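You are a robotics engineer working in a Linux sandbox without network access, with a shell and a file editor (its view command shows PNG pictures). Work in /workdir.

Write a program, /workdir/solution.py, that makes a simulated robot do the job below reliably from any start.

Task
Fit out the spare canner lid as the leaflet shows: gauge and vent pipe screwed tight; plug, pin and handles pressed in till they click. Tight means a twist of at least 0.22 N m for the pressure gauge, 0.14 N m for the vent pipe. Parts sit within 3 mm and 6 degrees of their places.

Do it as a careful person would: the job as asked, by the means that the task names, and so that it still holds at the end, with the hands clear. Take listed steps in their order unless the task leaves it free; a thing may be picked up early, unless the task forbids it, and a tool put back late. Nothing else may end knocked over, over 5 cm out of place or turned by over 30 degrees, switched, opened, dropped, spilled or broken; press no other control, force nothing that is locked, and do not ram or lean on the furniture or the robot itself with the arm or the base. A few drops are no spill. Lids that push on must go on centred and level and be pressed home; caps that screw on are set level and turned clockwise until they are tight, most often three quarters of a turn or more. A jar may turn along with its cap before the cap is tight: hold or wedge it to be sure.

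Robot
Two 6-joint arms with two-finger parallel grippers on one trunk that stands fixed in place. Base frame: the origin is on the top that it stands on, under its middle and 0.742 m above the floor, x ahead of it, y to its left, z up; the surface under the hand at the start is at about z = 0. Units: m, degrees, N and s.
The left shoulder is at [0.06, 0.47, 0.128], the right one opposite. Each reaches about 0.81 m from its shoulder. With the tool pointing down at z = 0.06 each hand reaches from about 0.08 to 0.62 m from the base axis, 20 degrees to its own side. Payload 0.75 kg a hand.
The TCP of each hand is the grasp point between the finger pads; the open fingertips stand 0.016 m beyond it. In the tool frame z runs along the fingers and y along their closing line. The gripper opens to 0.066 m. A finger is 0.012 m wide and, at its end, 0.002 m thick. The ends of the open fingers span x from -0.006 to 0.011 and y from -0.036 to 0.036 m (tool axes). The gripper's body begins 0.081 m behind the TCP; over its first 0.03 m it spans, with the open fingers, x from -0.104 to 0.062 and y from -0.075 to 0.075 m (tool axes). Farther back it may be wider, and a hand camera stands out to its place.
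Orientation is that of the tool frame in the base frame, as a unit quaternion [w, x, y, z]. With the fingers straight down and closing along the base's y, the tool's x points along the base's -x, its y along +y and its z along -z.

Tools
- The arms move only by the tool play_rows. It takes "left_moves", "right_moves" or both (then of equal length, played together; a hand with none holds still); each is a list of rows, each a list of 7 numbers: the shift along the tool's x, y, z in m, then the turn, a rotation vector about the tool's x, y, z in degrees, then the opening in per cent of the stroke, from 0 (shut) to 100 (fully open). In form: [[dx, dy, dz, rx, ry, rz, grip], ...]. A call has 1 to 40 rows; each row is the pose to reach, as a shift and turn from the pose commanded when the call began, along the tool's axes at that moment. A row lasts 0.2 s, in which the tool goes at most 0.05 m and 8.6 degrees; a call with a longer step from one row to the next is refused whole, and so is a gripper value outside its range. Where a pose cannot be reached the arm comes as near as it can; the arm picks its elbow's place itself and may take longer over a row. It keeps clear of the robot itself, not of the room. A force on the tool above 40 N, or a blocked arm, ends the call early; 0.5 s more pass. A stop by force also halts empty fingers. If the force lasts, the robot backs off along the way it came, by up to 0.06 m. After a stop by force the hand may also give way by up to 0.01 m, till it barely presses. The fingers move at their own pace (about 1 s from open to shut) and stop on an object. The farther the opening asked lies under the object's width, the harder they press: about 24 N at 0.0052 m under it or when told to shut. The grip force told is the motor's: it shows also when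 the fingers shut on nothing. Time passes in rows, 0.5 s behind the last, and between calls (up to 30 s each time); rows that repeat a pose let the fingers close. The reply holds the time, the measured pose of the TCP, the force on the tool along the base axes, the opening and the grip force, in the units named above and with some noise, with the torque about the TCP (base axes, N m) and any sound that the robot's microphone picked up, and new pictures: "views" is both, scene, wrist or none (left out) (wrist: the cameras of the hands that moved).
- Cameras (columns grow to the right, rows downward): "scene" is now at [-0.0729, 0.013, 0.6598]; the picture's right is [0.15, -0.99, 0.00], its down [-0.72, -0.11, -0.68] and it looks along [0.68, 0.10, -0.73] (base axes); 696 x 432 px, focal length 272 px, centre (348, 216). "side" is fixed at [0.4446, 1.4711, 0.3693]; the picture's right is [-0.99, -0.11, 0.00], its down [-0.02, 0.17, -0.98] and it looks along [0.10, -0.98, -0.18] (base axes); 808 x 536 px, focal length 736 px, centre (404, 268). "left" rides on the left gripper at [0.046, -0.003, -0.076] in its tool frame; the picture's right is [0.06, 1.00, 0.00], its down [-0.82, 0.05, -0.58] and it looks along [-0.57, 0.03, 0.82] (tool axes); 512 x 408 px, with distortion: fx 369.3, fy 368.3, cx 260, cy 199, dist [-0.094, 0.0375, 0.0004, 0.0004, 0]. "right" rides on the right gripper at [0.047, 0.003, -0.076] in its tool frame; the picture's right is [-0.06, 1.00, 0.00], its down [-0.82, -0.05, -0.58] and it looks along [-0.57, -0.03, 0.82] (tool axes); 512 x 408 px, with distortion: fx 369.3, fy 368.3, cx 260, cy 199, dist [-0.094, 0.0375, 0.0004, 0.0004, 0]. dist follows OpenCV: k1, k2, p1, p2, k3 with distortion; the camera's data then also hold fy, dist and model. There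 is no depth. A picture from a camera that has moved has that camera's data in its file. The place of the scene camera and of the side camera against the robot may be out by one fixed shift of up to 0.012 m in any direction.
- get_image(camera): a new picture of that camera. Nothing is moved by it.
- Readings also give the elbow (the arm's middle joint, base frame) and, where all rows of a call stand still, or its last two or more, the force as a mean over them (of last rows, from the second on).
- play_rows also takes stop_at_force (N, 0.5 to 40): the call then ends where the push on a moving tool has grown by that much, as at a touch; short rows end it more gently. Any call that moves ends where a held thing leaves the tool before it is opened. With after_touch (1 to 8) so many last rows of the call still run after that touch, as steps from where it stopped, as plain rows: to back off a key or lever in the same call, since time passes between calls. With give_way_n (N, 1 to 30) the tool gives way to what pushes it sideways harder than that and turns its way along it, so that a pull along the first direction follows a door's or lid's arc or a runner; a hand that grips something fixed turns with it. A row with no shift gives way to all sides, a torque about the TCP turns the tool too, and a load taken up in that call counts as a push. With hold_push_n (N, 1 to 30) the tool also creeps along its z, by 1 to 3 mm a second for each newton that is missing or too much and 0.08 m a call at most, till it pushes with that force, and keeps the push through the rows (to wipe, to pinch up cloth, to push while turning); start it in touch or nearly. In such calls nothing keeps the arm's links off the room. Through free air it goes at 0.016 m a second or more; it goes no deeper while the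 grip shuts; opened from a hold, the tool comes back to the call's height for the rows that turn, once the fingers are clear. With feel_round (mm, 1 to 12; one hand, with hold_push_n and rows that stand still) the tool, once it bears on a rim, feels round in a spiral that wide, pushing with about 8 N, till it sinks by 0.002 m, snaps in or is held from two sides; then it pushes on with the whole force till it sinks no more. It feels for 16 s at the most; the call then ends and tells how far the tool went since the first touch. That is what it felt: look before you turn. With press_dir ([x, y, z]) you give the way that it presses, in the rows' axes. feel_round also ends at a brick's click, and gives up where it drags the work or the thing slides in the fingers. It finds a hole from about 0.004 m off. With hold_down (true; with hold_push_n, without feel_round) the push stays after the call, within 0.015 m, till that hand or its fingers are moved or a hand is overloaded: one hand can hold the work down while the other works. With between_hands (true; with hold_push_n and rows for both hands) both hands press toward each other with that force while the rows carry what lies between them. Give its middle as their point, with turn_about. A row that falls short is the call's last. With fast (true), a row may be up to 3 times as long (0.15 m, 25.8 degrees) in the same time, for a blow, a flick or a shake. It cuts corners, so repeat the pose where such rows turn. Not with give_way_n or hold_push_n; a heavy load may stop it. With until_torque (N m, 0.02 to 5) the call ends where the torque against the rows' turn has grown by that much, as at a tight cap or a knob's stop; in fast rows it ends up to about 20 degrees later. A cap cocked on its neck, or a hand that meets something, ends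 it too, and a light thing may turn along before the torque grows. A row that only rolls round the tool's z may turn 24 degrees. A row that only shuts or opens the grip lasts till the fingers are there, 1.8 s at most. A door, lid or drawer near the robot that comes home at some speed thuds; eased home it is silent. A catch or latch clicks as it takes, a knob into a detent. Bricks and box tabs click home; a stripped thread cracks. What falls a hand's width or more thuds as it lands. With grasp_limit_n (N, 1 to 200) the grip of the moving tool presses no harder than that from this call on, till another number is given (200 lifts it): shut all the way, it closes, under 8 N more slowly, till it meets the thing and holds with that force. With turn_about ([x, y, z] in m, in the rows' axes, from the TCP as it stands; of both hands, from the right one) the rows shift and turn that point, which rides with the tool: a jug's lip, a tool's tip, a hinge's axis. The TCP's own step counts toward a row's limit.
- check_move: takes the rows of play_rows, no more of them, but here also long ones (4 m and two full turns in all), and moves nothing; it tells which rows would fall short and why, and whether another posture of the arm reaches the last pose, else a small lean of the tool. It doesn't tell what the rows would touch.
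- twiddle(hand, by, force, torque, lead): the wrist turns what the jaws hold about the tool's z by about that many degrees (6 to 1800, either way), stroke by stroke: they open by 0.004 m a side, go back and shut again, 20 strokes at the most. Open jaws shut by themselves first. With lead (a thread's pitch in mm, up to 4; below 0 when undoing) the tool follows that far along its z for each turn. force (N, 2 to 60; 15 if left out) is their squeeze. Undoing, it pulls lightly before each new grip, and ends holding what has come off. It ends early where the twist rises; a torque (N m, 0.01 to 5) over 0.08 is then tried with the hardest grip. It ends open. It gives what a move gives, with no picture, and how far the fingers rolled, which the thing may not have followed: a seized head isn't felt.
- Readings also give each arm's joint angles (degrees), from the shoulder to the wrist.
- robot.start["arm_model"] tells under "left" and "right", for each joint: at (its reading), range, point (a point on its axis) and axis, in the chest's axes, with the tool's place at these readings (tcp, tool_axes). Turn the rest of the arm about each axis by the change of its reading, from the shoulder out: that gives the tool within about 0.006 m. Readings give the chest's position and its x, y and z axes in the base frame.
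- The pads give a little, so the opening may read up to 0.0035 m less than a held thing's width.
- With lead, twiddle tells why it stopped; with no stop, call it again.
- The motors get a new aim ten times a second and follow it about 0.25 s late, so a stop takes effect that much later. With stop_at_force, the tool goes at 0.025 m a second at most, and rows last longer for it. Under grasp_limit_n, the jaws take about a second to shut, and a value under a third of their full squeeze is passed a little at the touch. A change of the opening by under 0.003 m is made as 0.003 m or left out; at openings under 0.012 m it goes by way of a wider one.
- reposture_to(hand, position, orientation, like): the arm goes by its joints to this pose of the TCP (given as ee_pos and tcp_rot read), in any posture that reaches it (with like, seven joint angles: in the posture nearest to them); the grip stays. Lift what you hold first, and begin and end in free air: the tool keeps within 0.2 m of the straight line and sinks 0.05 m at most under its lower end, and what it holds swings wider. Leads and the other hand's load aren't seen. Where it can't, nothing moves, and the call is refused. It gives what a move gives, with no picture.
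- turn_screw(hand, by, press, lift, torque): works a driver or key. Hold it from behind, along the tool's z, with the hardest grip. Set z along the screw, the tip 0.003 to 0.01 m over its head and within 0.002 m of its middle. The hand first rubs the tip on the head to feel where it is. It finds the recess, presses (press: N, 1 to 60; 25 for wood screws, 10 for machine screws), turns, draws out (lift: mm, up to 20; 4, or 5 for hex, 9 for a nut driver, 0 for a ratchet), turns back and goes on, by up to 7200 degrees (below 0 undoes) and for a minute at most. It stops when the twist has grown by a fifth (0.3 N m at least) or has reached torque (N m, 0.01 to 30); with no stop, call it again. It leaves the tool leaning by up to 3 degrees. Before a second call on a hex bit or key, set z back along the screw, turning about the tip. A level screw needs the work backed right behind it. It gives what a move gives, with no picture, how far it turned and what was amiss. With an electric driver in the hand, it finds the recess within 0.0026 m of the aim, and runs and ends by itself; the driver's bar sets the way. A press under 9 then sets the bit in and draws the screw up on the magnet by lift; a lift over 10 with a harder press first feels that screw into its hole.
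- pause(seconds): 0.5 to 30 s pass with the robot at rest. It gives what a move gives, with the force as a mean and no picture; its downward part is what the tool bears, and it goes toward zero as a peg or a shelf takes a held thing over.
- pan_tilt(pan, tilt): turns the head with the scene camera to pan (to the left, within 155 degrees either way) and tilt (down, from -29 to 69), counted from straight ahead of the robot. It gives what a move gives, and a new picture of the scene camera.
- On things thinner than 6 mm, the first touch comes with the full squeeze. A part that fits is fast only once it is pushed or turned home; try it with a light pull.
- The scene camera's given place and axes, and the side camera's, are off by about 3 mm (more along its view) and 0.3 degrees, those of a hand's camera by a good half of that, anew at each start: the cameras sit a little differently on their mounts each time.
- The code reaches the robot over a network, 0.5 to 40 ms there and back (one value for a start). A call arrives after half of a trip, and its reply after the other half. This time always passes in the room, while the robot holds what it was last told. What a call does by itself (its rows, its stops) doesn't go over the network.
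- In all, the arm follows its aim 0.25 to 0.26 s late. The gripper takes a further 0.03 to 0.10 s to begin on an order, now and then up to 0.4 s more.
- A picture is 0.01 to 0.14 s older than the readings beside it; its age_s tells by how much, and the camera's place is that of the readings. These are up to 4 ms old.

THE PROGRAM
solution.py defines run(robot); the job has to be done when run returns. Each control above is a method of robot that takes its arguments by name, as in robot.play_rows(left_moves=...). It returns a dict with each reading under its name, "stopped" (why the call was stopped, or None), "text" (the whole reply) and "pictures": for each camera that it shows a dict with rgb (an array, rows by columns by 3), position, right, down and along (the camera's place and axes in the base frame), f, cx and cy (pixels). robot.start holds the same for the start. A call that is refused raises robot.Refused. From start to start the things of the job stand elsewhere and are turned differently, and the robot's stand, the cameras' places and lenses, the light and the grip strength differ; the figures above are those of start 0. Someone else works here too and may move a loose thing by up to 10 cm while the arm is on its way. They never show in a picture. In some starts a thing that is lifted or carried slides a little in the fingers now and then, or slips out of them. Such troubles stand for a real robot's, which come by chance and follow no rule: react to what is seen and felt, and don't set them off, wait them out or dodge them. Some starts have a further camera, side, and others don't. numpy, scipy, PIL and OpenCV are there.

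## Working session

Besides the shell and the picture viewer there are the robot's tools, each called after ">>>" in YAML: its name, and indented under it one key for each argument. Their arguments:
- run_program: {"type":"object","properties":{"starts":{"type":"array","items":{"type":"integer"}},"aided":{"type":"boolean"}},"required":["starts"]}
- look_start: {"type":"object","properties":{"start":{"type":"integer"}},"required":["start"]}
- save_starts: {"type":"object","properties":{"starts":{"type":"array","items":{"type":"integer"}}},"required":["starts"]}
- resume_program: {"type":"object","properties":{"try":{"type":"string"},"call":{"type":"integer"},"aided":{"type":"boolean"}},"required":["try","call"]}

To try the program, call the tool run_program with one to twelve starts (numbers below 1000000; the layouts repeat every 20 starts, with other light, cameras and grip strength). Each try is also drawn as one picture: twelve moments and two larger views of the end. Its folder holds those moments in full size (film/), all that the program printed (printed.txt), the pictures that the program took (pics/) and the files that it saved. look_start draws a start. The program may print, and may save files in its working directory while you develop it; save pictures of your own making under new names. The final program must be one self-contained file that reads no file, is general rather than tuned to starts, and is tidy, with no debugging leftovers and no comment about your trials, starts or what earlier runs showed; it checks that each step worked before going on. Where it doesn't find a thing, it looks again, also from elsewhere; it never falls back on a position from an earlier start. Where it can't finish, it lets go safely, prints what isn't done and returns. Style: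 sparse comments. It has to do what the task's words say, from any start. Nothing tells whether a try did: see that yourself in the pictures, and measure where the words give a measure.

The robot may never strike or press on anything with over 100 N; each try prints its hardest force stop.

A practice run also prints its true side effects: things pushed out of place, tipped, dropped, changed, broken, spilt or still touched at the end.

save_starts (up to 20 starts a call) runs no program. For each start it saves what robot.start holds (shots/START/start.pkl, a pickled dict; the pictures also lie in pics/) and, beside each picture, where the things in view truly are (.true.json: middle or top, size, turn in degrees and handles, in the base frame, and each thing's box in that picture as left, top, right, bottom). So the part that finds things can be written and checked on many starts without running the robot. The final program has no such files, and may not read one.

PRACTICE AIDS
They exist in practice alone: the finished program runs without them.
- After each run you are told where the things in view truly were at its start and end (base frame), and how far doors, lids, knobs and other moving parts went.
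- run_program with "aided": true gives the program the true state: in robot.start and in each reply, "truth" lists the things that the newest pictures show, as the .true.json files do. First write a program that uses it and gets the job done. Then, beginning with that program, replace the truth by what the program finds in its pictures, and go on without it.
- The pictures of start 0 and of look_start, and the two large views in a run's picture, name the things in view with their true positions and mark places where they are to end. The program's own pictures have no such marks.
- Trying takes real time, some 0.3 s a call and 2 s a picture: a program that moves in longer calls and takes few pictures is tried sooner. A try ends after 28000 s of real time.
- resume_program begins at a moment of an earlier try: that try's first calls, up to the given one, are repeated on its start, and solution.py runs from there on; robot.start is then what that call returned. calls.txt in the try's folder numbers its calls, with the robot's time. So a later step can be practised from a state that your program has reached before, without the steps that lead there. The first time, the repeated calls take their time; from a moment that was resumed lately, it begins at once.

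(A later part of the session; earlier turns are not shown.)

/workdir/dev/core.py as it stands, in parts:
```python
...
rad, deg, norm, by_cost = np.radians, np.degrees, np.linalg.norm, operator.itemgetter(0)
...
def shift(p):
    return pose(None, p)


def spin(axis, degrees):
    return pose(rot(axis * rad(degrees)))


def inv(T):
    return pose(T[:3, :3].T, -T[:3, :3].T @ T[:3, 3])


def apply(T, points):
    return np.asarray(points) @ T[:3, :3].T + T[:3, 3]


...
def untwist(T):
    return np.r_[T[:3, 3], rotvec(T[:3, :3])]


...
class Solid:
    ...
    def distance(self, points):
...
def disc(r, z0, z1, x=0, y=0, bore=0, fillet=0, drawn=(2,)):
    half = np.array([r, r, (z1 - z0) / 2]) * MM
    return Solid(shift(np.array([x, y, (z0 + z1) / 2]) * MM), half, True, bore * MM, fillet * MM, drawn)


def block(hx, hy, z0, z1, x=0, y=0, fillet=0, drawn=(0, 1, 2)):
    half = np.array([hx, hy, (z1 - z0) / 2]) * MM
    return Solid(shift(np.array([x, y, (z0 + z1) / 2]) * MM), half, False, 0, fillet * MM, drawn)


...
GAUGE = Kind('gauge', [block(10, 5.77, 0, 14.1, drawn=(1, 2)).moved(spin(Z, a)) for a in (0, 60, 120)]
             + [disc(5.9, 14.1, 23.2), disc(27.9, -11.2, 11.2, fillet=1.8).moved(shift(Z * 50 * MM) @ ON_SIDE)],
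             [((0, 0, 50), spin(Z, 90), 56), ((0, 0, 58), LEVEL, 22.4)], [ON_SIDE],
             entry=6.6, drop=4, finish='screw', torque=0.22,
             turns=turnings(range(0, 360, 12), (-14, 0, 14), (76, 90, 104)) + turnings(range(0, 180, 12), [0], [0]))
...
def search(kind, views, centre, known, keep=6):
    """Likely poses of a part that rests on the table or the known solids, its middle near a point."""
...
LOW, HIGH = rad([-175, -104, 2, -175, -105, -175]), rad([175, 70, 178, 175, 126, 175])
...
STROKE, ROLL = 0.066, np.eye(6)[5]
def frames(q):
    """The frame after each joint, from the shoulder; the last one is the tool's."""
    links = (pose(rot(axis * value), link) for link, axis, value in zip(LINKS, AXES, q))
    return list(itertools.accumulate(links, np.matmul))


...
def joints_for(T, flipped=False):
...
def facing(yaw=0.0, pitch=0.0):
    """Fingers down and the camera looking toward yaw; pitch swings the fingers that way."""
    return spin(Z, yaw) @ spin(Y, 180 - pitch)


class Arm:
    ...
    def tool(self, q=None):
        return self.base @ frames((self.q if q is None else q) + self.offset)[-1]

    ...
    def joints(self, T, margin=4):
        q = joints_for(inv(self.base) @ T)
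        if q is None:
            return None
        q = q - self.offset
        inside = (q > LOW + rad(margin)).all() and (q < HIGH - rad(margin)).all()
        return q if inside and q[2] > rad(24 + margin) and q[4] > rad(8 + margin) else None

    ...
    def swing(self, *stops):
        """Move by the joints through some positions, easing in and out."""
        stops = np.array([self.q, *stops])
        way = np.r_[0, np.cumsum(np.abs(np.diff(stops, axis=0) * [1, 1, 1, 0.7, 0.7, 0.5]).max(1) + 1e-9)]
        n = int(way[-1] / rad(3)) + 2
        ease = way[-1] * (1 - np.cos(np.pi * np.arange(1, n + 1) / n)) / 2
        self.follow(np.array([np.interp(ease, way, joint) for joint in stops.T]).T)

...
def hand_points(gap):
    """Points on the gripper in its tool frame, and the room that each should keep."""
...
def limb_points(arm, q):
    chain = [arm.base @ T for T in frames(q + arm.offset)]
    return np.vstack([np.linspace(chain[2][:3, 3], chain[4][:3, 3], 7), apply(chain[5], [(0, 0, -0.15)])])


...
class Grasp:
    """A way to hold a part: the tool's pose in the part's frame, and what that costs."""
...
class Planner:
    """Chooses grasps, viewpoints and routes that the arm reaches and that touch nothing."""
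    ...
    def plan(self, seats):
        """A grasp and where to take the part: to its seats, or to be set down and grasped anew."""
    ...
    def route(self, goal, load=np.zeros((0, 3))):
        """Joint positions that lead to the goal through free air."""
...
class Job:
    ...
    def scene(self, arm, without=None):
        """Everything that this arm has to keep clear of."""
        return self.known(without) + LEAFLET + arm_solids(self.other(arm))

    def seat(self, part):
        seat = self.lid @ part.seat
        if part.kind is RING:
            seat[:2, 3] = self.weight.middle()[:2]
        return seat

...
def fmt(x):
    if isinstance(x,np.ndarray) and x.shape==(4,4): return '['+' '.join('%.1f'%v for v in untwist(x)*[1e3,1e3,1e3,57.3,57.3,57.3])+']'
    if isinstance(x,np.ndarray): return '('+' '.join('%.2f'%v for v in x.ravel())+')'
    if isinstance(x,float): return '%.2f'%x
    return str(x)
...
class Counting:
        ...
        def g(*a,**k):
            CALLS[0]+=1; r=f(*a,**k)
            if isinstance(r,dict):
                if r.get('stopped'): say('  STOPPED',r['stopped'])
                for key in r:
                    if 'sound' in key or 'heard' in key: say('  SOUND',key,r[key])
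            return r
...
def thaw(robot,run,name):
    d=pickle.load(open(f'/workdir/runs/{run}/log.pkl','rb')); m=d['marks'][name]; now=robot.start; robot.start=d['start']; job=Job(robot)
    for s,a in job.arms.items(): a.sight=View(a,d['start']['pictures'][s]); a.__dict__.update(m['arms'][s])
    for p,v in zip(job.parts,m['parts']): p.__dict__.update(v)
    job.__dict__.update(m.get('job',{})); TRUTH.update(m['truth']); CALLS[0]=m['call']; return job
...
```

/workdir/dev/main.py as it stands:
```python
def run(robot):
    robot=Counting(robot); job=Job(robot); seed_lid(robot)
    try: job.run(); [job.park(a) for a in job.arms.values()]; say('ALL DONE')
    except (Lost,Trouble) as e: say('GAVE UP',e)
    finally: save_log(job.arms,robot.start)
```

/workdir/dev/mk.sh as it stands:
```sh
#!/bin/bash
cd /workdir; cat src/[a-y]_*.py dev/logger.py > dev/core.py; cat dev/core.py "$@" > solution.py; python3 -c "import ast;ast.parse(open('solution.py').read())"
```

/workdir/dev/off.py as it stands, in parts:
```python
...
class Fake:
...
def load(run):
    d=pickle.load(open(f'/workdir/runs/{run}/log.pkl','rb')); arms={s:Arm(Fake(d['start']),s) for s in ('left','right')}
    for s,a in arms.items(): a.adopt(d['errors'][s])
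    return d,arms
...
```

```bash
cd /workdir && cat > dev/cm1.py <<'EOF'
import re
def run(robot):
    robot=Counting(robot); job=Job(robot); a=job.arms['left']
    a.swing(a.parking)
    back=inv(frames(a.aim)[-1]); out=[]; rng=np.random.default_rng(0)
    while len(out)<420:
        az=rng.uniform(-1.6,-0.1); yaw=rng.uniform(-170,170); pitch=rng.uniform(-65,65); roll=rng.uniform(-25,25)*(rng.random()<.5); z=rng.choice([0.0,0.02,0.06,0.11]); grip=rng.choice([100,50,0])
        Ts=[shift(np.array([r*np.cos(az),r*np.sin(az),z-0.128]))@facing(yaw+deg(az),pitch)@spin(X,roll) for r in np.linspace(0.275,0.08,40)]
        qs=[joints_for(T) for T in Ts]
        ok=[q is not None and (q>LOW+.05).all() and (q<HIGH-.05).all() and q[4]>.15 for q in qs]
        n=ok.index(False) if False in ok else 40
        if n<15: continue
        rows=[]
        for T in Ts[:n]:
            s=untwist(back@T); rows.append([*s[:3],*deg(s[3:]),grip])
        try: r=robot.check_move(left_moves=np.array(rows).tolist())
        except robot.Refused as e: print(e); continue
        out.append(dict(az=az,yaw=yaw,pitch=pitch,roll=roll,z=z,grip=grip,Ts=Ts[:n],qs=qs[:n],text=r['text']))
    pickle.dump(out,open('cm.pkl','wb'))
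EOF
dev/mk.sh dev/cm1.py
```

```text
(no output)
```

>>> run_program:
  starts: [49]
  aided: true

```text
start 49: the program ran to its end; ended at 14 s after 421 calls; force stops 0; side effects: none; picture: runs/035_start49/film.png
truly, at the start (base frame, m): gauge washer middle [0.345, -0.315, 0.022], turned -90.0 degrees; regulator weight middle [0.192, 0.376, 0.031], turned 173.0 degrees; weight ring middle [0.27, 0.23, 0.024], turned -90.0 degrees; weight ring middle [0.27, 0.315, 0.024], turned -90.0 degrees; pressure gauge middle [0.357, -0.361, 0.023], turned -118.0 degrees; vent pipe middle [0.328, 0.343, 0.026], turned -160.0 degrees; safety plug middle [0.254, -0.272, 0.022], turned -38.0 degrees; lock pin middle [0.399, -0.224, 0.02], turned 92.0 degrees; lid handle middle [0.178, 0.254, 0.023], turned 46.0 degrees; lid handle middle [0.1, -0.251, 0.023], turned 57.0 degrees; spare canner lid middle [0.245, -0.005, 0.042], turned -90.0 degrees; canner board middle [0.255, -0.005, 0.016], turned -90.0 degrees; canner leaflet middle [0.525, 0.215, 0.133], turned -90.0 degrees
truly, at the end (base frame, m): gauge washer middle [0.345, -0.315, 0.022], turned -90.0 degrees; regulator weight middle [0.192, 0.376, 0.031], turned 173.0 degrees; weight ring middle [0.27, 0.23, 0.024], turned -90.0 degrees; weight ring middle [0.27, 0.315, 0.024], turned -90.0 degrees; pressure gauge middle [0.357, -0.361, 0.023], turned -118.0 degrees; vent pipe middle [0.328, 0.343, 0.026], turned -160.0 degrees; safety plug middle [0.254, -0.272, 0.022], turned -38.0 degrees; lock pin middle [0.399, -0.224, 0.02], turned 92.0 degrees; lid handle middle [0.178, 0.254, 0.023], turned 46.0 degrees; lid handle middle [0.1, -0.251, 0.023], turned 57.0 degrees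; spare canner lid middle [0.245, -0.005, 0.042], turned -90.0 degrees; canner board middle [0.255, -0.005, 0.016], turned -90.0 degrees; canner leaflet middle [0.525, 0.215, 0.133], turned -90.0 degrees
```

```bash
cd /workdir && cat > dev/cm2.py <<'EOF'
from off import *
import re
out=pickle.load(open('/workdir/runs/035_start49/cm.pkl','rb'))
from collections import Counter
print(Counter(re.sub(r'[\d.]+','N',o['text'].split('(',1)[-1])[:60] for o in out))
rows=[]
for o in out:
    m=re.search(r'\(row (\d+): the arm would meet',o['text'])
    if m:
        k=int(m.group(1))-1; T=o['Ts'][k]; q=o['qs'][k]
        pts,_=hand_points(o['grip']*STROKE/100); P=apply(T,pts)
        st=[disc(112, -128, -114), disc(72, -114, -55), disc(58, -55, 10)]
        d=np.array([s.distance(P) for s in st]); i,j=np.unravel_index(d.argmin(),d.shape)
        rows.append((o['z'],o['yaw'],o['pitch'],o['roll'],o['grip'],k,norm(T[:2,3])*1e3,deg(q[1]),deg(q[2]),deg(q[4]),d.min()*1e3,i,*(pts[j]*1e3)))
rows.sort(key=lambda r:(r[0],abs(r[1])))
for r in rows[::3]: print(' '.join('%6.1f'%v if i else '%.2f'%v for i,v in enumerate(r)))
EOF
python3 dev/cm2.py
```

```text
Counter({"row N: the arm would meet the robot's body; short by N m and": 373, 'row N: joint N at its end (N is at the shoulder); short by N': 34, 'every row is in reach': 13})
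0.00    0.2   -4.5   -3.0    0.0   24.0  155.0  -14.2  155.7   43.3   27.1    1.0   62.0    0.0  -72.0
0.00    5.7  -16.5   19.2   50.0   29.0  130.0   -6.1  153.2   55.2    4.9    0.0   12.8   28.0   -5.0
0.00  -13.6   33.5   -0.0    0.0   15.0  200.0  -20.0  171.5   15.7   11.8    0.0   62.0  -22.0  -72.0
0.00   19.3  -36.1    2.9    0.0   34.0  105.0    2.9  148.6   64.4   -6.9    0.0    5.6   11.5   -5.0
0.00  -21.0    7.0   12.1    0.0   22.0  165.0  -14.2  157.2   41.0   26.6    1.0   62.0  -22.0  -72.0
0.00  -23.7  -20.8   19.8    0.0   30.0  125.0   -0.9  148.4   60.4   -0.6    0.0   10.7   -6.5    6.0
0.00  -28.1    5.4  -19.4  100.0   19.0  180.0  -17.1  161.7   32.7   20.4    0.0   26.0  -59.8  -45.0
0.00  -30.4  -35.7    0.0    0.0    0.0  275.0   23.4  113.1   77.6  148.0    0.0    8.9   -2.0   16.0
0.00  -31.9   11.6    0.0   50.0   19.0  180.0  -18.4  160.2   30.1   29.0    0.0   21.8  -42.4  -37.0
0.00  -34.4   -2.4   -0.0  100.0   23.0  160.0  -15.2  156.3   40.9   13.5    0.0   15.5  -51.2  -20.0
0.00  -40.4  -63.8   -2.6    0.0   35.0  100.0   24.5  139.5   79.4   -7.0    0.0   10.7    0.0    6.0
0.00   48.2   50.5   -0.0    0.0   11.0  220.0    6.8  159.8   52.3   15.5    0.0   20.0   75.0  -62.0
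0.00  -51.0   56.2    0.0   50.0   12.0  215.0   12.7  158.5   58.2    6.5    0.0   20.0  -75.0  -62.0
0.00   62.8   -1.1   16.1  100.0   17.0  190.0  -17.7  160.9   26.9   10.9    0.0   21.8   58.9  -37.0
0.00   66.0   47.1   -0.0    0.0   15.0  200.0    6.7  153.9   55.9   13.6    0.0   20.0   75.0  -62.0
0.00   70.3  -31.1    1.4    0.0   23.0  160.0    0.0  148.9   56.9   28.6    1.0   20.0   75.0  -62.0
0.00   76.4  -41.5   -0.0   50.0   23.0  160.0    7.2  146.3   63.1   17.8    0.0   14.1   31.1  -12.0
0.00   79.7   27.4   21.6    0.0   12.0  215.0   -8.8  162.5   33.7    8.0    0.0   20.0   75.0  -62.0
0.00  -87.1  -57.0    5.1  100.0   23.0  160.0   18.9  142.5   72.2    2.8    0.0   -4.3  -51.2  -20.0
0.00   89.8  -33.4   -0.0   50.0   20.0  175.0   -0.0  150.6   54.4   26.4    0.0   -9.9   42.4  -37.0
0.00   92.4   27.5   -0.0    0.0   19.0  180.0   -2.7  150.4   51.0   32.3    0.0   20.0   75.0  -62.0
0.00  -94.3  -54.2  -17.5   50.0   14.0  205.0   14.4  152.4   61.9    5.1    0.0  -22.0  -75.0  -85.0
0.00 -102.2   -8.8    0.6    0.0   19.0  180.0  -12.4  154.4   39.1   30.0    1.0  -20.0  -75.0  -62.0
0.00  107.3  -36.8   -0.0  100.0   16.0  195.0    0.3  152.9   50.9   17.0    0.0  -23.4   59.8  -45.0
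0.00  109.5  -14.1   -0.0    0.0   17.0  190.0  -11.2  154.4   38.0   34.5    1.0  -22.0   75.0  -85.0
0.00  113.1   37.3   -0.0  100.0   24.0  155.0    5.1  146.0   62.2    1.4    0.0   -8.8   44.5   -5.0
0.00 -117.9  -31.2    0.0  100.0   14.0  205.0   -4.9  155.4   42.8   23.8    0.0  -23.4  -59.8  -45.0
0.00 -124.8    2.2   -0.0   50.0   22.0  165.0  -14.7  155.9   40.2   18.3    0.0  -14.3  -34.7  -20.0
0.00 -129.7  -54.5   -1.5  100.0   12.0  215.0   10.5  160.1   56.1    7.2    0.0  -20.0  -75.0  -62.0
0.00  144.0  -30.4    1.9    0.0   10.0  225.0  -10.7  161.4   25.8    6.3    0.0 -105.0   25.0  -85.0
0.00  148.9  -61.7  -15.8    0.0   11.0  220.0   19.5  158.1   63.4   12.8    0.0  -20.0   75.0  -62.0
0.02    6.2  -49.2    0.0  100.0   33.0  110.0   10.6  140.0   78.5   -5.3    0.0   -1.1   33.0   16.0
0.02    7.2  -36.3    7.7    0.0   33.0  110.0   -0.1  146.1   70.8   -6.8    0.0   -1.1   -2.0   16.0
0.02  -17.6  -19.7   10.8   50.0   30.0  125.0  -10.0  149.8   62.5   -2.9    0.0    8.9  -16.5   16.0
0.02   30.6   25.7  -15.3    0.0   21.0  170.0  -16.6  159.4   49.4   25.7    2.0   22.0   75.0 -111.0
0.02  -38.1  -56.8   11.3   50.0   30.0  125.0   18.2  134.7   84.2   -1.7    0.0   -1.1  -16.5   16.0
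0.02  -55.0  -44.0   -1.5   50.0   26.0  145.0    6.4  142.1   72.7    8.0    0.0    8.9  -18.5   16.0
0.02  -63.4  -12.0   15.9  100.0   26.0  145.0   -8.5  147.3   60.9    0.2    0.0   -1.1  -35.0   16.0
0.02  -68.1   -4.2   -6.6  100.0   19.0  180.0  -19.9  155.0   41.7   22.4    0.0   14.1  -47.6  -12.0
0.02   71.8    2.2  -16.8  100.0   23.0  160.0   -8.8  146.7   58.4    9.1    0.0    8.9   35.0   16.0
0.02  -79.4  -56.4   -0.0  100.0   24.0  155.0   13.5  143.0   75.7    2.7    0.0   -8.8  -44.5   -5.0
0.02  -84.5  -37.7    6.3  100.0   23.0  160.0    0.5  146.2   66.0    8.9    0.0   -4.8  -39.5    6.0
0.02   85.1  -14.6   -0.0    0.0   21.0  170.0  -15.5  152.6   49.6   26.0    1.0   20.0   75.0  -62.0
0.02   88.6  -50.7    6.2   50.0   19.0  180.0    7.4  147.7   68.0   24.5    0.0  -20.0   75.0  -62.0
0.02   90.0  -22.4    0.0   50.0   21.0  170.0  -12.6  152.4   52.7   26.0    1.0   20.0   75.0  -62.0
0.02   93.0    0.1  -15.8   50.0   24.0  155.0   -9.9  147.5   58.2   19.9    0.0   -3.3   21.2   10.0
0.02  -93.9  -21.3   -0.0   50.0   18.0  185.0  -11.5  150.8   50.6   38.3    1.0    0.0  -75.0  -62.0
0.02  -98.2  -10.3    0.0  100.0   21.0  170.0  -18.9  154.6   45.9   15.8    0.0   -8.8  -44.5   -5.0
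0.02 -103.2  -29.9   -0.0   50.0   19.0  180.0  -10.2  153.5   53.0   28.5    1.0  -20.0  -75.0  -62.0
0.02  108.1  -20.1    0.0    0.0   19.0  180.0  -16.2  154.9   46.5   25.4    1.0  -20.0   75.0  -62.0
0.02 -111.7   18.6   15.4   50.0   25.0  150.0   -5.2  145.2   63.2   15.3    0.0   -3.3  -21.2   10.0
0.02  116.0   -1.8   -1.2  100.0   20.0  175.0  -17.9  153.0   45.4   22.9    0.0   -8.8   44.5   -5.0
0.02 -121.9  -12.2    0.0  100.0   19.0  180.0  -20.2  155.9   41.5   26.1    0.0  -11.4  -47.6  -12.0
0.02  132.4   56.4   -0.0  100.0   29.0  130.0   16.0  138.0   81.1   -6.3    0.0   10.7   39.5    6.0
0.02  140.5   47.5   -0.0    0.0   31.0  120.0    8.5  141.9   76.1   -2.8    0.0   -1.1    2.0   16.0
0.02  143.1   -2.1   -4.8   50.0   22.0  165.0  -19.1  154.1   47.0   26.8    2.0 -105.0   25.0  -85.0
0.02  154.6   -0.0   -0.0    0.0   26.0  145.0  -25.2  158.3   46.9  -12.6    2.0 -105.0   25.0  -85.0
0.06    1.0  -52.4   -9.4  100.0   31.0  120.0    7.1  135.5   90.3   30.9    1.0    8.9  -33.0   16.0
0.06   -4.4   43.7  -16.8  100.0   12.0  215.0  -34.8  169.2   35.4   32.5    1.0   62.0   22.0 -111.0
0.06  -12.1  -36.1   12.8  100.0   31.0  120.0   -5.1  140.8   82.2   27.2    0.0   -1.1   35.0   16.0
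0.06   16.7  -26.9   -2.2    0.0   28.0  135.0  -11.8  142.5   76.0   35.3    0.0   -1.1    2.0   16.0
0.06  -19.7  -16.5    0.0   50.0   29.0  130.0  -22.1  148.3   70.0   29.5    2.0   62.0  -22.0  -72.0
0.06   21.8  -41.1   -0.0   50.0   30.0  125.0   -2.3  139.4   83.6   30.7    1.0    8.9   18.5   16.0
0.06  -26.3  -61.3   -0.0   50.0   30.0  125.0   13.4  133.2   94.3   28.7    1.0    8.9  -18.5   16.0
0.06   28.5  -51.6    0.0   50.0   27.0  140.0    7.6  133.4   89.8   36.4    0.0   -1.1   18.5   16.0
0.06   29.4   59.6    0.0   50.0   14.0  205.0  -16.2  171.1   61.2   18.2    2.0   22.0   75.0 -111.0
0.06   36.1   22.2   -0.0  100.0   25.0  150.0  -44.1  161.9   54.1   11.9    2.0   62.0   22.0 -111.0
0.06  -38.3   16.1    4.6  100.0   24.0  155.0  -35.6  156.8   56.1   22.6    2.0   22.0  -75.0  -85.0
0.06  -40.3   51.4   -0.0   50.0   16.0  195.0  -19.8  164.8   61.0   12.3    2.0   22.0  -75.0 -111.0
0.06  -44.5   45.1   -0.0   50.0   19.0  180.0  -24.9  163.3   61.4    3.6    2.0   22.0  -75.0 -111.0
0.06  -48.0   33.4    0.0    0.0   18.0  185.0  -28.6  158.7   54.6   18.8    2.0   22.0  -75.0 -111.0
0.06  -52.8    7.8   -0.0    0.0   22.0  165.0  -31.3  153.0   54.9   29.4    2.0   22.0  -75.0  -85.0
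0.06  -53.4  -40.7    0.0   50.0   26.0  145.0   -3.4  140.5   80.6   35.4    0.0   -1.1  -18.5   16.0
0.06  -55.1  -14.1   19.5   50.0   26.0  145.0  -12.2  141.8   74.3   39.7    0.0   -1.1  -16.5   16.0
0.06  -58.5  -42.2    8.7  100.0   25.0  150.0    0.3  137.2   83.1   37.7    0.0   -1.1  -33.0   16.0
0.06  -61.9   27.4   -0.0    0.0   19.0  180.0  -25.5  154.1   57.5   28.9    2.0   22.0  -75.0 -111.0
0.06  -68.3  -13.5   -0.0    0.0   24.0  155.0  -24.1  149.1   63.6   28.6    2.0   20.0  -75.0  -62.0
0.06  -70.2  -57.7   -0.0    0.0   24.0  155.0    7.8  138.8   86.7   52.1    0.0   -1.1   -2.0   16.0
0.06   73.6   53.6    0.0  100.0   19.0  180.0   -3.2  150.5   74.6   27.5    1.0   20.0   75.0  -62.0
0.06   78.0    5.7    0.0  100.0   22.0  165.0  -28.5  151.0   57.1   28.8    2.0   20.0   75.0  -62.0
0.06  -79.0  -25.0   -1.4  100.0   25.0  150.0  -20.9  149.9   67.7   21.4    2.0   20.0  -75.0  -62.0
0.06   84.3    1.7  -22.6  100.0   27.0  140.0  -14.3  143.4   73.5   28.5    1.0   11.7   41.8    1.0
0.06  -86.3   46.8  -16.1  100.0   17.0  190.0   -9.7  153.6   68.5   32.5    1.0    0.0  -75.0  -62.0
0.06   91.1  -62.7  -18.5    0.0   26.0  145.0   12.0  139.0   89.7   46.8    0.0   -1.1    2.0   16.0
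0.06  -93.0   36.1   -0.0   50.0   23.0  160.0  -12.8  147.9   71.7   31.5    2.0  -20.0  -75.0  -62.0
0.06   98.3   38.9   -0.0  100.0   23.0  160.0   -9.1  145.8   74.3   30.8    0.0    8.9   35.0   16.0
0.06 -102.2    1.6  -23.8    0.0   18.0  185.0  -40.3  160.9   39.3   12.1    2.0  -22.0  -75.0 -111.0
0.06  106.5  -47.0  -20.9  100.0   23.0  160.0    0.6  142.6   80.9   40.7    1.0  -17.6   55.2  -29.0
0.06  111.7   35.7   -9.7  100.0   25.0  150.0   -5.4  140.5   78.6   33.2    0.0    8.9   35.0   16.0
0.06  117.0   23.1   -0.0   50.0   24.0  155.0  -16.9  145.9   69.2   39.1    0.0    3.9   18.5   16.0
0.06 -125.1   38.5   15.6    0.0   26.0  145.0    0.0  136.4   83.6   39.2    0.0    8.9   -2.0   16.0
0.06  131.1   24.9  -20.4    0.0   27.0  140.0   -6.7  139.4   79.1   37.7    0.0    3.9    2.0   16.0
0.06 -139.8   62.7    3.6    0.0   26.0  145.0   15.8  130.2   95.5   38.8    0.0    8.9   -2.0   16.0
0.06  145.3  -35.1   -0.0   50.0   12.0  215.0  -28.1  159.2   42.8   34.1    1.0 -105.0   25.0  -85.0
0.06  162.0   35.8   -9.6    0.0   32.0  115.0   -6.7  142.0   81.6   27.7    0.0    8.9   -2.0   16.0
0.11   -1.8  -18.5   16.6   50.0   34.0  105.0  -29.4  144.5   87.8   28.1    1.0    8.9   18.5   16.0
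0.11   -9.1  -36.9   -7.2  100.0   39.0   80.0  -21.7  143.9   94.9    4.5    2.0    8.9  -33.0   16.0
0.11   13.6   15.2  -10.9    0.0   37.0   90.0  -59.7  155.7   85.9    4.2    2.0   17.5   22.2  -29.0
0.11  -20.8  -32.0   -0.0  100.0   38.0   85.0  -25.3  144.3   92.7    5.5    2.0    8.9  -33.0   16.0
0.11   26.1    3.6   -0.0    0.0   39.0   80.0  -60.1  153.9   83.1   -0.4    2.0   15.5   18.2  -20.0
0.11   27.8   30.7    0.0  100.0   30.0  125.0  -62.5  159.7   79.5    2.3    2.0   62.0   22.0  -72.0
0.11  -29.0   23.8    0.0   50.0   34.0  105.0  -65.2  158.1   82.4   -0.4    2.0   21.8  -42.4  -37.0
0.11   31.9  -38.6   -2.0    0.0   38.0   85.0  -20.2  143.4   94.9   11.6    2.0    8.9    2.0   16.0
0.11   39.5  -29.7   -5.7    0.0   37.0   90.0  -26.4  144.4   91.6   18.1    2.0    8.9    2.0   16.0
0.11  -44.2   13.8  -24.2   50.0   29.0  130.0  -65.6  159.3   70.1    9.0    2.0   20.0  -60.0  -62.0
0.11  -45.9  -54.8    7.6    0.0   37.0   90.0   -6.3  140.3  100.2   17.3    2.0    8.9   -2.0   16.0
0.11   49.9   35.8  -17.9  100.0   32.0  115.0  -31.3  151.6   89.2   -2.1    2.0   17.5   55.2  -29.0
0.11   53.7  -65.0   -0.0  100.0   35.0  100.0    0.8  140.0  102.4    3.3    2.0    8.9   35.0   16.0
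0.11  -59.7  -23.4   -0.0  100.0   35.0  100.0  -34.5  147.2   87.2   -1.6    2.0   15.5  -51.2  -20.0
0.11  -62.8   23.2    0.0  100.0   35.0  100.0  -51.4  154.5   85.7  -13.5    2.0   15.5  -51.2  -20.0
0.11   73.7  -55.0   22.0   50.0   33.0  110.0  -15.4  151.7   95.2   -1.6    2.0    0.0   75.0  -62.0
0.11   75.6  -20.9    0.0  100.0   35.0  100.0  -39.8  149.3   85.7   -6.2    2.0   14.1   47.6  -12.0
0.11  -81.3   -1.0    0.0    0.0   36.0   95.0  -52.1  151.6   80.7   13.7    2.0   11.2  -25.9  -37.0
0.11   89.6  -16.8    1.6  100.0   34.0  105.0  -45.9  151.1   82.5   -4.7    2.0    5.6   51.2  -20.0
0.11  -93.2  -48.8   -0.0   50.0   33.0  110.0  -21.2  149.9   93.1    6.0    2.0  -20.0  -75.0  -62.0
0.11   98.6  -29.3   -0.0    0.0   35.0  100.0  -40.6  152.2   88.3   15.7    2.0    0.6   25.9  -37.0
0.11  103.5  -40.6   -0.0    0.0   34.0  105.0  -32.8  153.0   91.3    6.0    2.0  -20.0   60.0  -62.0
0.11  110.0   23.5    0.0  100.0   35.0  100.0  -36.5  148.3   86.9   -4.0    2.0  -14.3   51.2  -20.0
0.11 -114.5   52.8   -0.0   50.0   35.0  100.0  -11.4  143.9   97.1   16.4    2.0  -11.4  -31.1  -12.0
0.11 -118.9   -6.5   14.8  100.0   36.0   95.0  -40.3  148.5   85.5   -5.7    2.0  -11.4  -47.6  -12.0
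0.11  123.4    8.4   -0.0  100.0   37.0   90.0  -48.3  150.7   83.7   -9.4    2.0  -11.4   47.6  -12.0
0.11  139.5    8.0    3.9   50.0   34.0  105.0  -45.0  149.4   80.9   13.4    2.0  -20.5   42.4  -37.0
0.11  150.3  -17.5   -0.0    0.0   37.0   90.0  -66.7  156.9   83.3   -0.8    2.0  -17.6   22.2  -29.0
0.11  157.0  -64.6   -0.0  100.0    4.0  255.0  -26.9  166.0   52.6   28.8    1.0 -105.0   25.0 -135.0
0.11  164.5  -52.4    0.0    0.0    7.0  240.0  -42.2  164.1   34.2   13.9    2.0 -105.0   25.0 -135.0
```

```bash
cd /workdir && cat > dev/cm2.py <<'EOF'
from off import *
import re
out=pickle.load(open('/workdir/runs/035_start49/cm.pkl','rb'))
D=[]
for o in out:
    m=re.search(r'\(row (\d+): the arm would meet',o['text'])
    if m and int(m.group(1))>1:
        k=int(m.group(1))-1; T=o['Ts'][k]; pts,mg=hand_points(o['grip']*STROKE/100); D.append((apply(T,pts),mg,o,T,pts))
print(len(D))
for name,mk in (('cyl',lambda R,H:[disc(R,-140,H),disc(58,-55,10)]),('box',lambda R,H:[block(R,R,-140,H),disc(58,-55,10)])):
  for H in (-90,-80,-70,-60,-50):
    for R in (70,80,90,100,110):
        st=mk(R,H); d=np.array([min(s.distance(P).min() for s in st) for P,mg,o,T,_ in D if o['z']<.1])*1e3
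        print(name,R,H,'sd %.1f'%d.std(),np.percentile(d,[0,5,50,95,99,100]).round(0))
EOF
python3 dev/cm2.py
```

```text
371
cyl 70 -90 sd 13.6 [-13.   8.  37.  51.  60.  65.]
cyl 80 -90 sd 12.7 [-16.   5.  31.  46.  54.  60.]
cyl 90 -90 sd 12.2 [-20.   3.  25.  41.  47.  60.]
cyl 100 -90 sd 12.3 [-24.  -6.  18.  35.  40.  50.]
cyl 110 -90 sd 12.9 [-24. -12.  12.  32.  37.  41.]
cyl 70 -80 sd 13.0 [-13.   8.  35.  50.  60.  64.]
cyl 80 -80 sd 12.0 [-16.   5.  29.  43.  53.  60.]
cyl 90 -80 sd 11.3 [-20.   3.  21.  37.  44.  54.]
cyl 100 -80 sd 11.5 [-25.  -6.  14.  32.  37.  45.]
cyl 110 -80 sd 12.1 [-30. -12.   7.  29.  32.  38.]
cyl 70 -70 sd 12.6 [-13.   8.  33.  49.  60.  64.]
cyl 80 -70 sd 11.3 [-16.   5.  27.  41.  51.  58.]
cyl 90 -70 sd 10.7 [-20.   0.  19.  35.  43.  49.]
cyl 100 -70 sd 10.8 [-25.  -6.  12.  29.  35.  40.]
cyl 110 -70 sd 11.5 [-30. -13.   4.  26.  32.  38.]
cyl 70 -60 sd 12.3 [-13.   8.  31.  49.  60.  64.]
cyl 80 -60 sd 10.9 [-16.   5.  24.  40.  51.  54.]
cyl 90 -60 sd 10.2 [-20.  -1.  16.  32.  43.  44.]
cyl 100 -60 sd 10.2 [-25.  -7.   9.  27.  34.  38.]
cyl 110 -60 sd 10.8 [-30. -13.   1.  24.  30.  37.]
cyl 70 -50 sd 12.2 [-13.   8.  31.  47.  58.  64.]
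cyl 80 -50 sd 10.8 [-16.   5.  23.  39.  50.  54.]
cyl 90 -50 sd 10.0 [-20.  -2.  14.  30.  40.  44.]
cyl 100 -50 sd 9.8 [-25.  -7.   6.  26.  33.  34.]
cyl 110 -50 sd 10.0 [-30. -15.  -1.  19.  27.  33.]
box 70 -90 sd 12.4 [-13.   4.  29.  42.  50.  58.]
box 80 -90 sd 12.6 [-18.  -3.  23.  37.  44.  48.]
box 90 -90 sd 13.0 [-25. -11.  16.  34.  39.  41.]
box 100 -90 sd 13.5 [-25. -18.  10.  30.  36.  38.]
box 110 -90 sd 13.9 [-25. -23.   5.  27.  32.  37.]
box 70 -80 sd 11.8 [-13.   4.  27.  40.  47.  55.]
box 80 -80 sd 12.0 [-18.  -3.  19.  35.  41.  45.]
box 90 -80 sd 12.4 [-25. -11.  12.  31.  35.  38.]
box 100 -80 sd 12.8 [-29. -18.   6.  26.  30.  37.]
box 110 -80 sd 13.2 [-30. -27.  -1.  21.  29.  32.]
box 70 -70 sd 11.4 [-13.   4.  24.  38.  46.  55.]
box 80 -70 sd 11.4 [-18.  -4.  17.  31.  39.  45.]
box 90 -70 sd 11.7 [-25. -11.   9.  27.  32.  37.]
box 100 -70 sd 12.1 [-30. -18.   1.  20.  29.  32.]
box 110 -70 sd 12.7 [-34. -27.  -4.  17.  27.  31.]
box 70 -60 sd 11.1 [-13.   4.  22.  37.  46.  55.]
box 80 -60 sd 11.0 [-18.  -4.  14.  30.  38.  45.]
box 90 -60 sd 11.0 [-25. -12.   8.  25.  30.  35.]
box 100 -60 sd 11.5 [-30. -20.  -1.  18.  27.  32.]
box 110 -60 sd 12.1 [-36. -28.  -8.  12.  24.  27.]
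box 70 -50 sd 11.1 [-13.   3.  21.  37.  43.  55.]
box 80 -50 sd 10.6 [-18.  -4.  12.  29.  34.  45.]
box 90 -50 sd 10.5 [-25. -13.   4.  21.  29.  35.]
box 100 -50 sd 10.8 [-30. -21.  -3.  14.  27.  29.]
box 110 -50 sd 11.1 [-36. -29. -11.   8.  19.  24.]
```

```bash
cd /workdir && dev/mk.sh dev/main.py && cat >> dev/off.py <<'EOF'
def state(run,name):
    d=pickle.load(open(f'/workdir/runs/{run}/log.pkl','rb')); job=thaw(Fake(d['start']),run,name); return d,job
def worst(pl,q,gap,load=np.zeros((0,3))):
    pts,mg=hand_points(gap); pts=np.vstack([pts,load]); mg=np.r_[mg,np.zeros(len(load))]; P=apply(pl.arm.tool(q),pts); L=limb_points(pl.arm,q)
    a=min(((s.distance(P)-mg).min(),k,(s.distance(P)-mg).argmin()) for k,s in enumerate(pl.scene)); b=min(((s.distance(L)-.045).min(),k) for k,s in enumerate(pl.scene))
    return 'hand %.1f pt %s solid %s %s | limb %.1f %s'%(a[0]*1e3,fmt(pts[a[2]]*1e3),fmt(pl.scene[a[1]].T[:3,3]*1e3),fmt(pl.scene[a[1]].half*1e3),b[0]*1e3,fmt(pl.scene[b[1]].T[:3,3]*1e3))
EOF
cat > /tmp/a.py <<'EOF'
import sys; sys.path.insert(0,'/workdir/dev')
from off import *
d,job=state('033_start46','before 1'); a=job.arms['right']; g=job.parts[1]
for side in ('right',):
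    v=[e for e in d['log'] if e['tag']=='round'][-1]; a.q=v['q']; a.gap=v['gap']
g.T=job.seat(g)@spin(Z,-135.3); gr=Grasp(GAUGE,1,0,0,13)
q=next((q for q in (a.joints(g.T @ alike @ gr.T) for alike in GAUGE.alike) if q is not None), None)
T=shift(Z*.06)@a.tool(np.r_[q[:5],rad(-167)]); goal=a.joints(T); print(deg(q),deg(a.q),goal is not None and deg(goal))
pl=Planner(job,a)
for qq in np.linspace(a.q,goal,8): print(worst(pl,qq,a.gap))
print(pl.route(goal))
d,job=state('033_start49','before 3'); a=job.arms['left']; w=job.parts[3]
es=[e for e in d['log'] if e['call']>330]; f=[e for e in es if e['tag']=='fit'][0]; v=[e for e in es if e['tag']=='round' and e['call']<=f['call']][-1]
a.q=v['q']; a.gap=.04; w.T=f['T']
seats = [job.seat(w) @ spin(Z, x) for x in range(0, 360, 15)]
gr,pl=Planner(job,a,w).plan(seats); goal=a.joints(w.T@gr.T@shift(-Z*.045)); print(deg(a.q),deg(goal)); pl=Planner(job,a)
for qq in np.linspace(a.q,goal,8): print(worst(pl,qq,a.gap))
print(pl.route(goal))
EOF
python3 /tmp/a.py
```

```text
[  58.8136   43.4209   43.538    -2.3035   93.8685 -167.2976] [58.5839 13.9624 82.9516 -1.695  69.1799 -3.3027] FalseTraceback (most recent call last):
  File "/tmp/a.py", line 10, in <module>
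    for qq in np.linspace(a.q,goal,8): print(worst(pl,qq,a.gap))
              ~~~~~~~~~~~^^^^^^^^^^^^
    delta = np.subtract(stop, start, dtype=type(dt))
TypeError: unsupported operand type(s) for -: 'NoneType' and 'float'
```

```bash
cd /workdir && cat > /tmp/b.py <<'EOF'
import sys; sys.path.insert(0,'/workdir/dev')
from off import *
from d2 import runs
for run in sorted(runs,key=lambda r:int(r[9:])%20):
    d=pickle.load(open(f'/workdir/runs/{run}/log.pkl','rb')); T={t['name']:t['centre'] for t in d['start']['truth']}
    print(int(run[9:])%20,run,T['spare canner lid'],T.get('canner leaflet'),d['start']['arm_model']['left']['point'][1],d['start']['arm_model']['right']['point'][1],d['start']['chest position'])
EOF
python3 /tmp/b.py; sed -i '3,11d' /tmp/a.py; python3 /tmp/a.py
```

```text
0 032_start40 [0.345, -0.005, 0.042] [0.632, 0.2, 0.133] [0.06, 0.47, 0.0] [0.06, -0.47, 0.0] [-0.0, 0.0, 0.128]
1 031_start21 [0.245, -0.005, 0.042] [0.536, 0.225, 0.133] [0.06, 0.47, 0.0] [0.06, -0.47, 0.0] [0.0, 0.0001, 0.1281]
2 031_start22 [0.245, -0.005, 0.042] [0.538, 0.199, 0.133] [0.06, 0.47, 0.0] [0.06, -0.47, 0.0] [0.0001, -0.0001, 0.128]
3 031_start23 [0.245, -0.005, 0.042] [0.525, 0.215, 0.133] [0.06, 0.47, 0.0] [0.06, -0.47, 0.0] [0.0, 0.0001, 0.128]
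4 032_start44 [0.295, -0.005, 0.042] [0.575, 0.215, 0.133] [0.06, 0.47, 0.0] [0.06, -0.47, 0.0] [-0.0001, -0.0001, 0.1279]
5 031_start25 [0.295, 0.045, 0.042] [0.582, 0.227, 0.133] [0.06, 0.47, 0.0] [0.06, -0.47, 0.0] [-0.0, 0.0, 0.128]
6 031_start26 [0.345, -0.005, 0.042] [0.636, 0.199, 0.133] [0.06, 0.47, 0.0] [0.06, -0.47, 0.0] [-0.0001, 0.0, 0.1279]
7 031_start27 [0.345, -0.005, 0.042] [0.627, 0.227, 0.133] [0.06, 0.47, 0.0] [0.06, -0.47, 0.0] [0.0, 0.0001, 0.128]
8 031_start28 [0.345, -0.005, 0.042] [0.636, 0.232, 0.133] [0.06, 0.47, 0.0] [0.06, -0.47, 0.0] [0.0001, -0.0, 0.1281]
9 031_start29 [0.245, -0.005, 0.042] [0.525, 0.215, 0.133] [0.06, 0.47, 0.0] [0.06, -0.47, 0.0] [-0.0001, -0.0, 0.1278]
10 032_start30 [0.345, -0.055, 0.042] None [0.06, 0.47, 0.0] [0.06, -0.47, 0.0] [-0.0, 0.0002, 0.128]
11 032_start31 [0.345, -0.005, 0.042] [0.625, 0.215, 0.133] [0.06, 0.47, 0.0] [0.06, -0.47, 0.0] [-0.0002, 0.0001, 0.128]
12 032_start32 [0.345, -0.005, 0.042] [0.632, 0.254, 0.133] [0.06, 0.47, 0.0] [0.06, -0.47, 0.0] [-0.0001, -0.0001, 0.1281]
13 032_start33 [0.345, -0.005, 0.042] [0.633, 0.178, 0.133] [0.06, 0.47, 0.0] [0.06, -0.47, 0.0] [-0.0, -0.0001, 0.128]
14 032_start34 [0.245, -0.005, 0.042] [0.533, 0.194, 0.133] [0.06, 0.47, 0.0] [0.06, -0.47, 0.0] [0.0, 0.0001, 0.1281]
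15 032_start35 [0.345, -0.005, 0.042] [0.638, 0.211, 0.133] [0.06, 0.47, 0.0] [0.06, -0.47, 0.0] [-0.0, -0.0001, 0.128]
16 032_start36 [0.245, -0.005, 0.042] [0.531, 0.185, 0.133] [0.06, 0.47, 0.0] [0.06, -0.47, 0.0] [0.0, -0.0, 0.128]
17 032_start37 [0.345, -0.005, 0.042] [0.63, 0.183, 0.133] [0.06, 0.47, 0.0] [0.06, -0.47, 0.0] [0.0001, 0.0001, 0.128]
18 032_start38 [0.245, -0.005, 0.042] [0.525, 0.215, 0.133] [0.06, 0.47, 0.0] [0.06, -0.47, 0.0] [-0.0, 0.0, 0.128]
19 032_start39 [0.345, -0.005, 0.042] [0.636, 0.231, 0.133] [0.06, 0.47, 0.0] [0.06, -0.47, 0.0] [0.0002, 0.0001, 0.1277]
322|1 plan weight 0.11 (0, 0, 9, 0) direct
[ -44.8153  -10.5535  127.6146    4.3559   78.324  -165.0898] [ -5.1635 -35.5193 154.7616 -22.5962  61.8812  82.4012]
hand 61.2 pt (8.90 -22.00 16.00) solid (24.73 320.15 23.20) (22.50 22.50 3.50) | limb 169.9 (-68.38 259.97 29.33)
hand 45.8 pt (-1.10 20.00 16.00) solid (-53.70 388.08 48.62) (10.70 10.70 7.05) | limb 158.7 (-53.70 388.08 48.62)
hand 29.6 pt (-1.10 22.00 16.00) solid (-53.70 388.08 48.62) (10.70 10.70 7.05) | limb 149.1 (-53.70 388.08 48.62)
hand 20.3 pt (-1.10 20.00 16.00) solid (-53.70 388.08 48.62) (10.70 10.70 7.05) | limb 133.8 (-188.63 474.92 106.45)
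hand 15.8 pt (-1.10 20.00 16.00) solid (-53.70 388.08 48.62) (10.70 10.70 7.05) | limb 116.8 (-188.63 474.92 106.45)
hand 10.7 pt (-1.10 20.00 16.00) solid (-53.70 388.08 48.62) (10.70 10.70 7.05) | limb 99.8 (-188.63 474.92 106.45)
hand 8.2 pt (3.90 20.00 16.00) solid (-53.70 388.08 48.62) (10.70 10.70 7.05) | limb 82.8 (-188.63 474.92 106.45)
hand 9.7 pt (3.90 20.00 16.00) solid (-53.70 388.08 48.62) (10.70 10.70 7.05) | limb 65.8 (-188.63 474.92 106.45)
None
```

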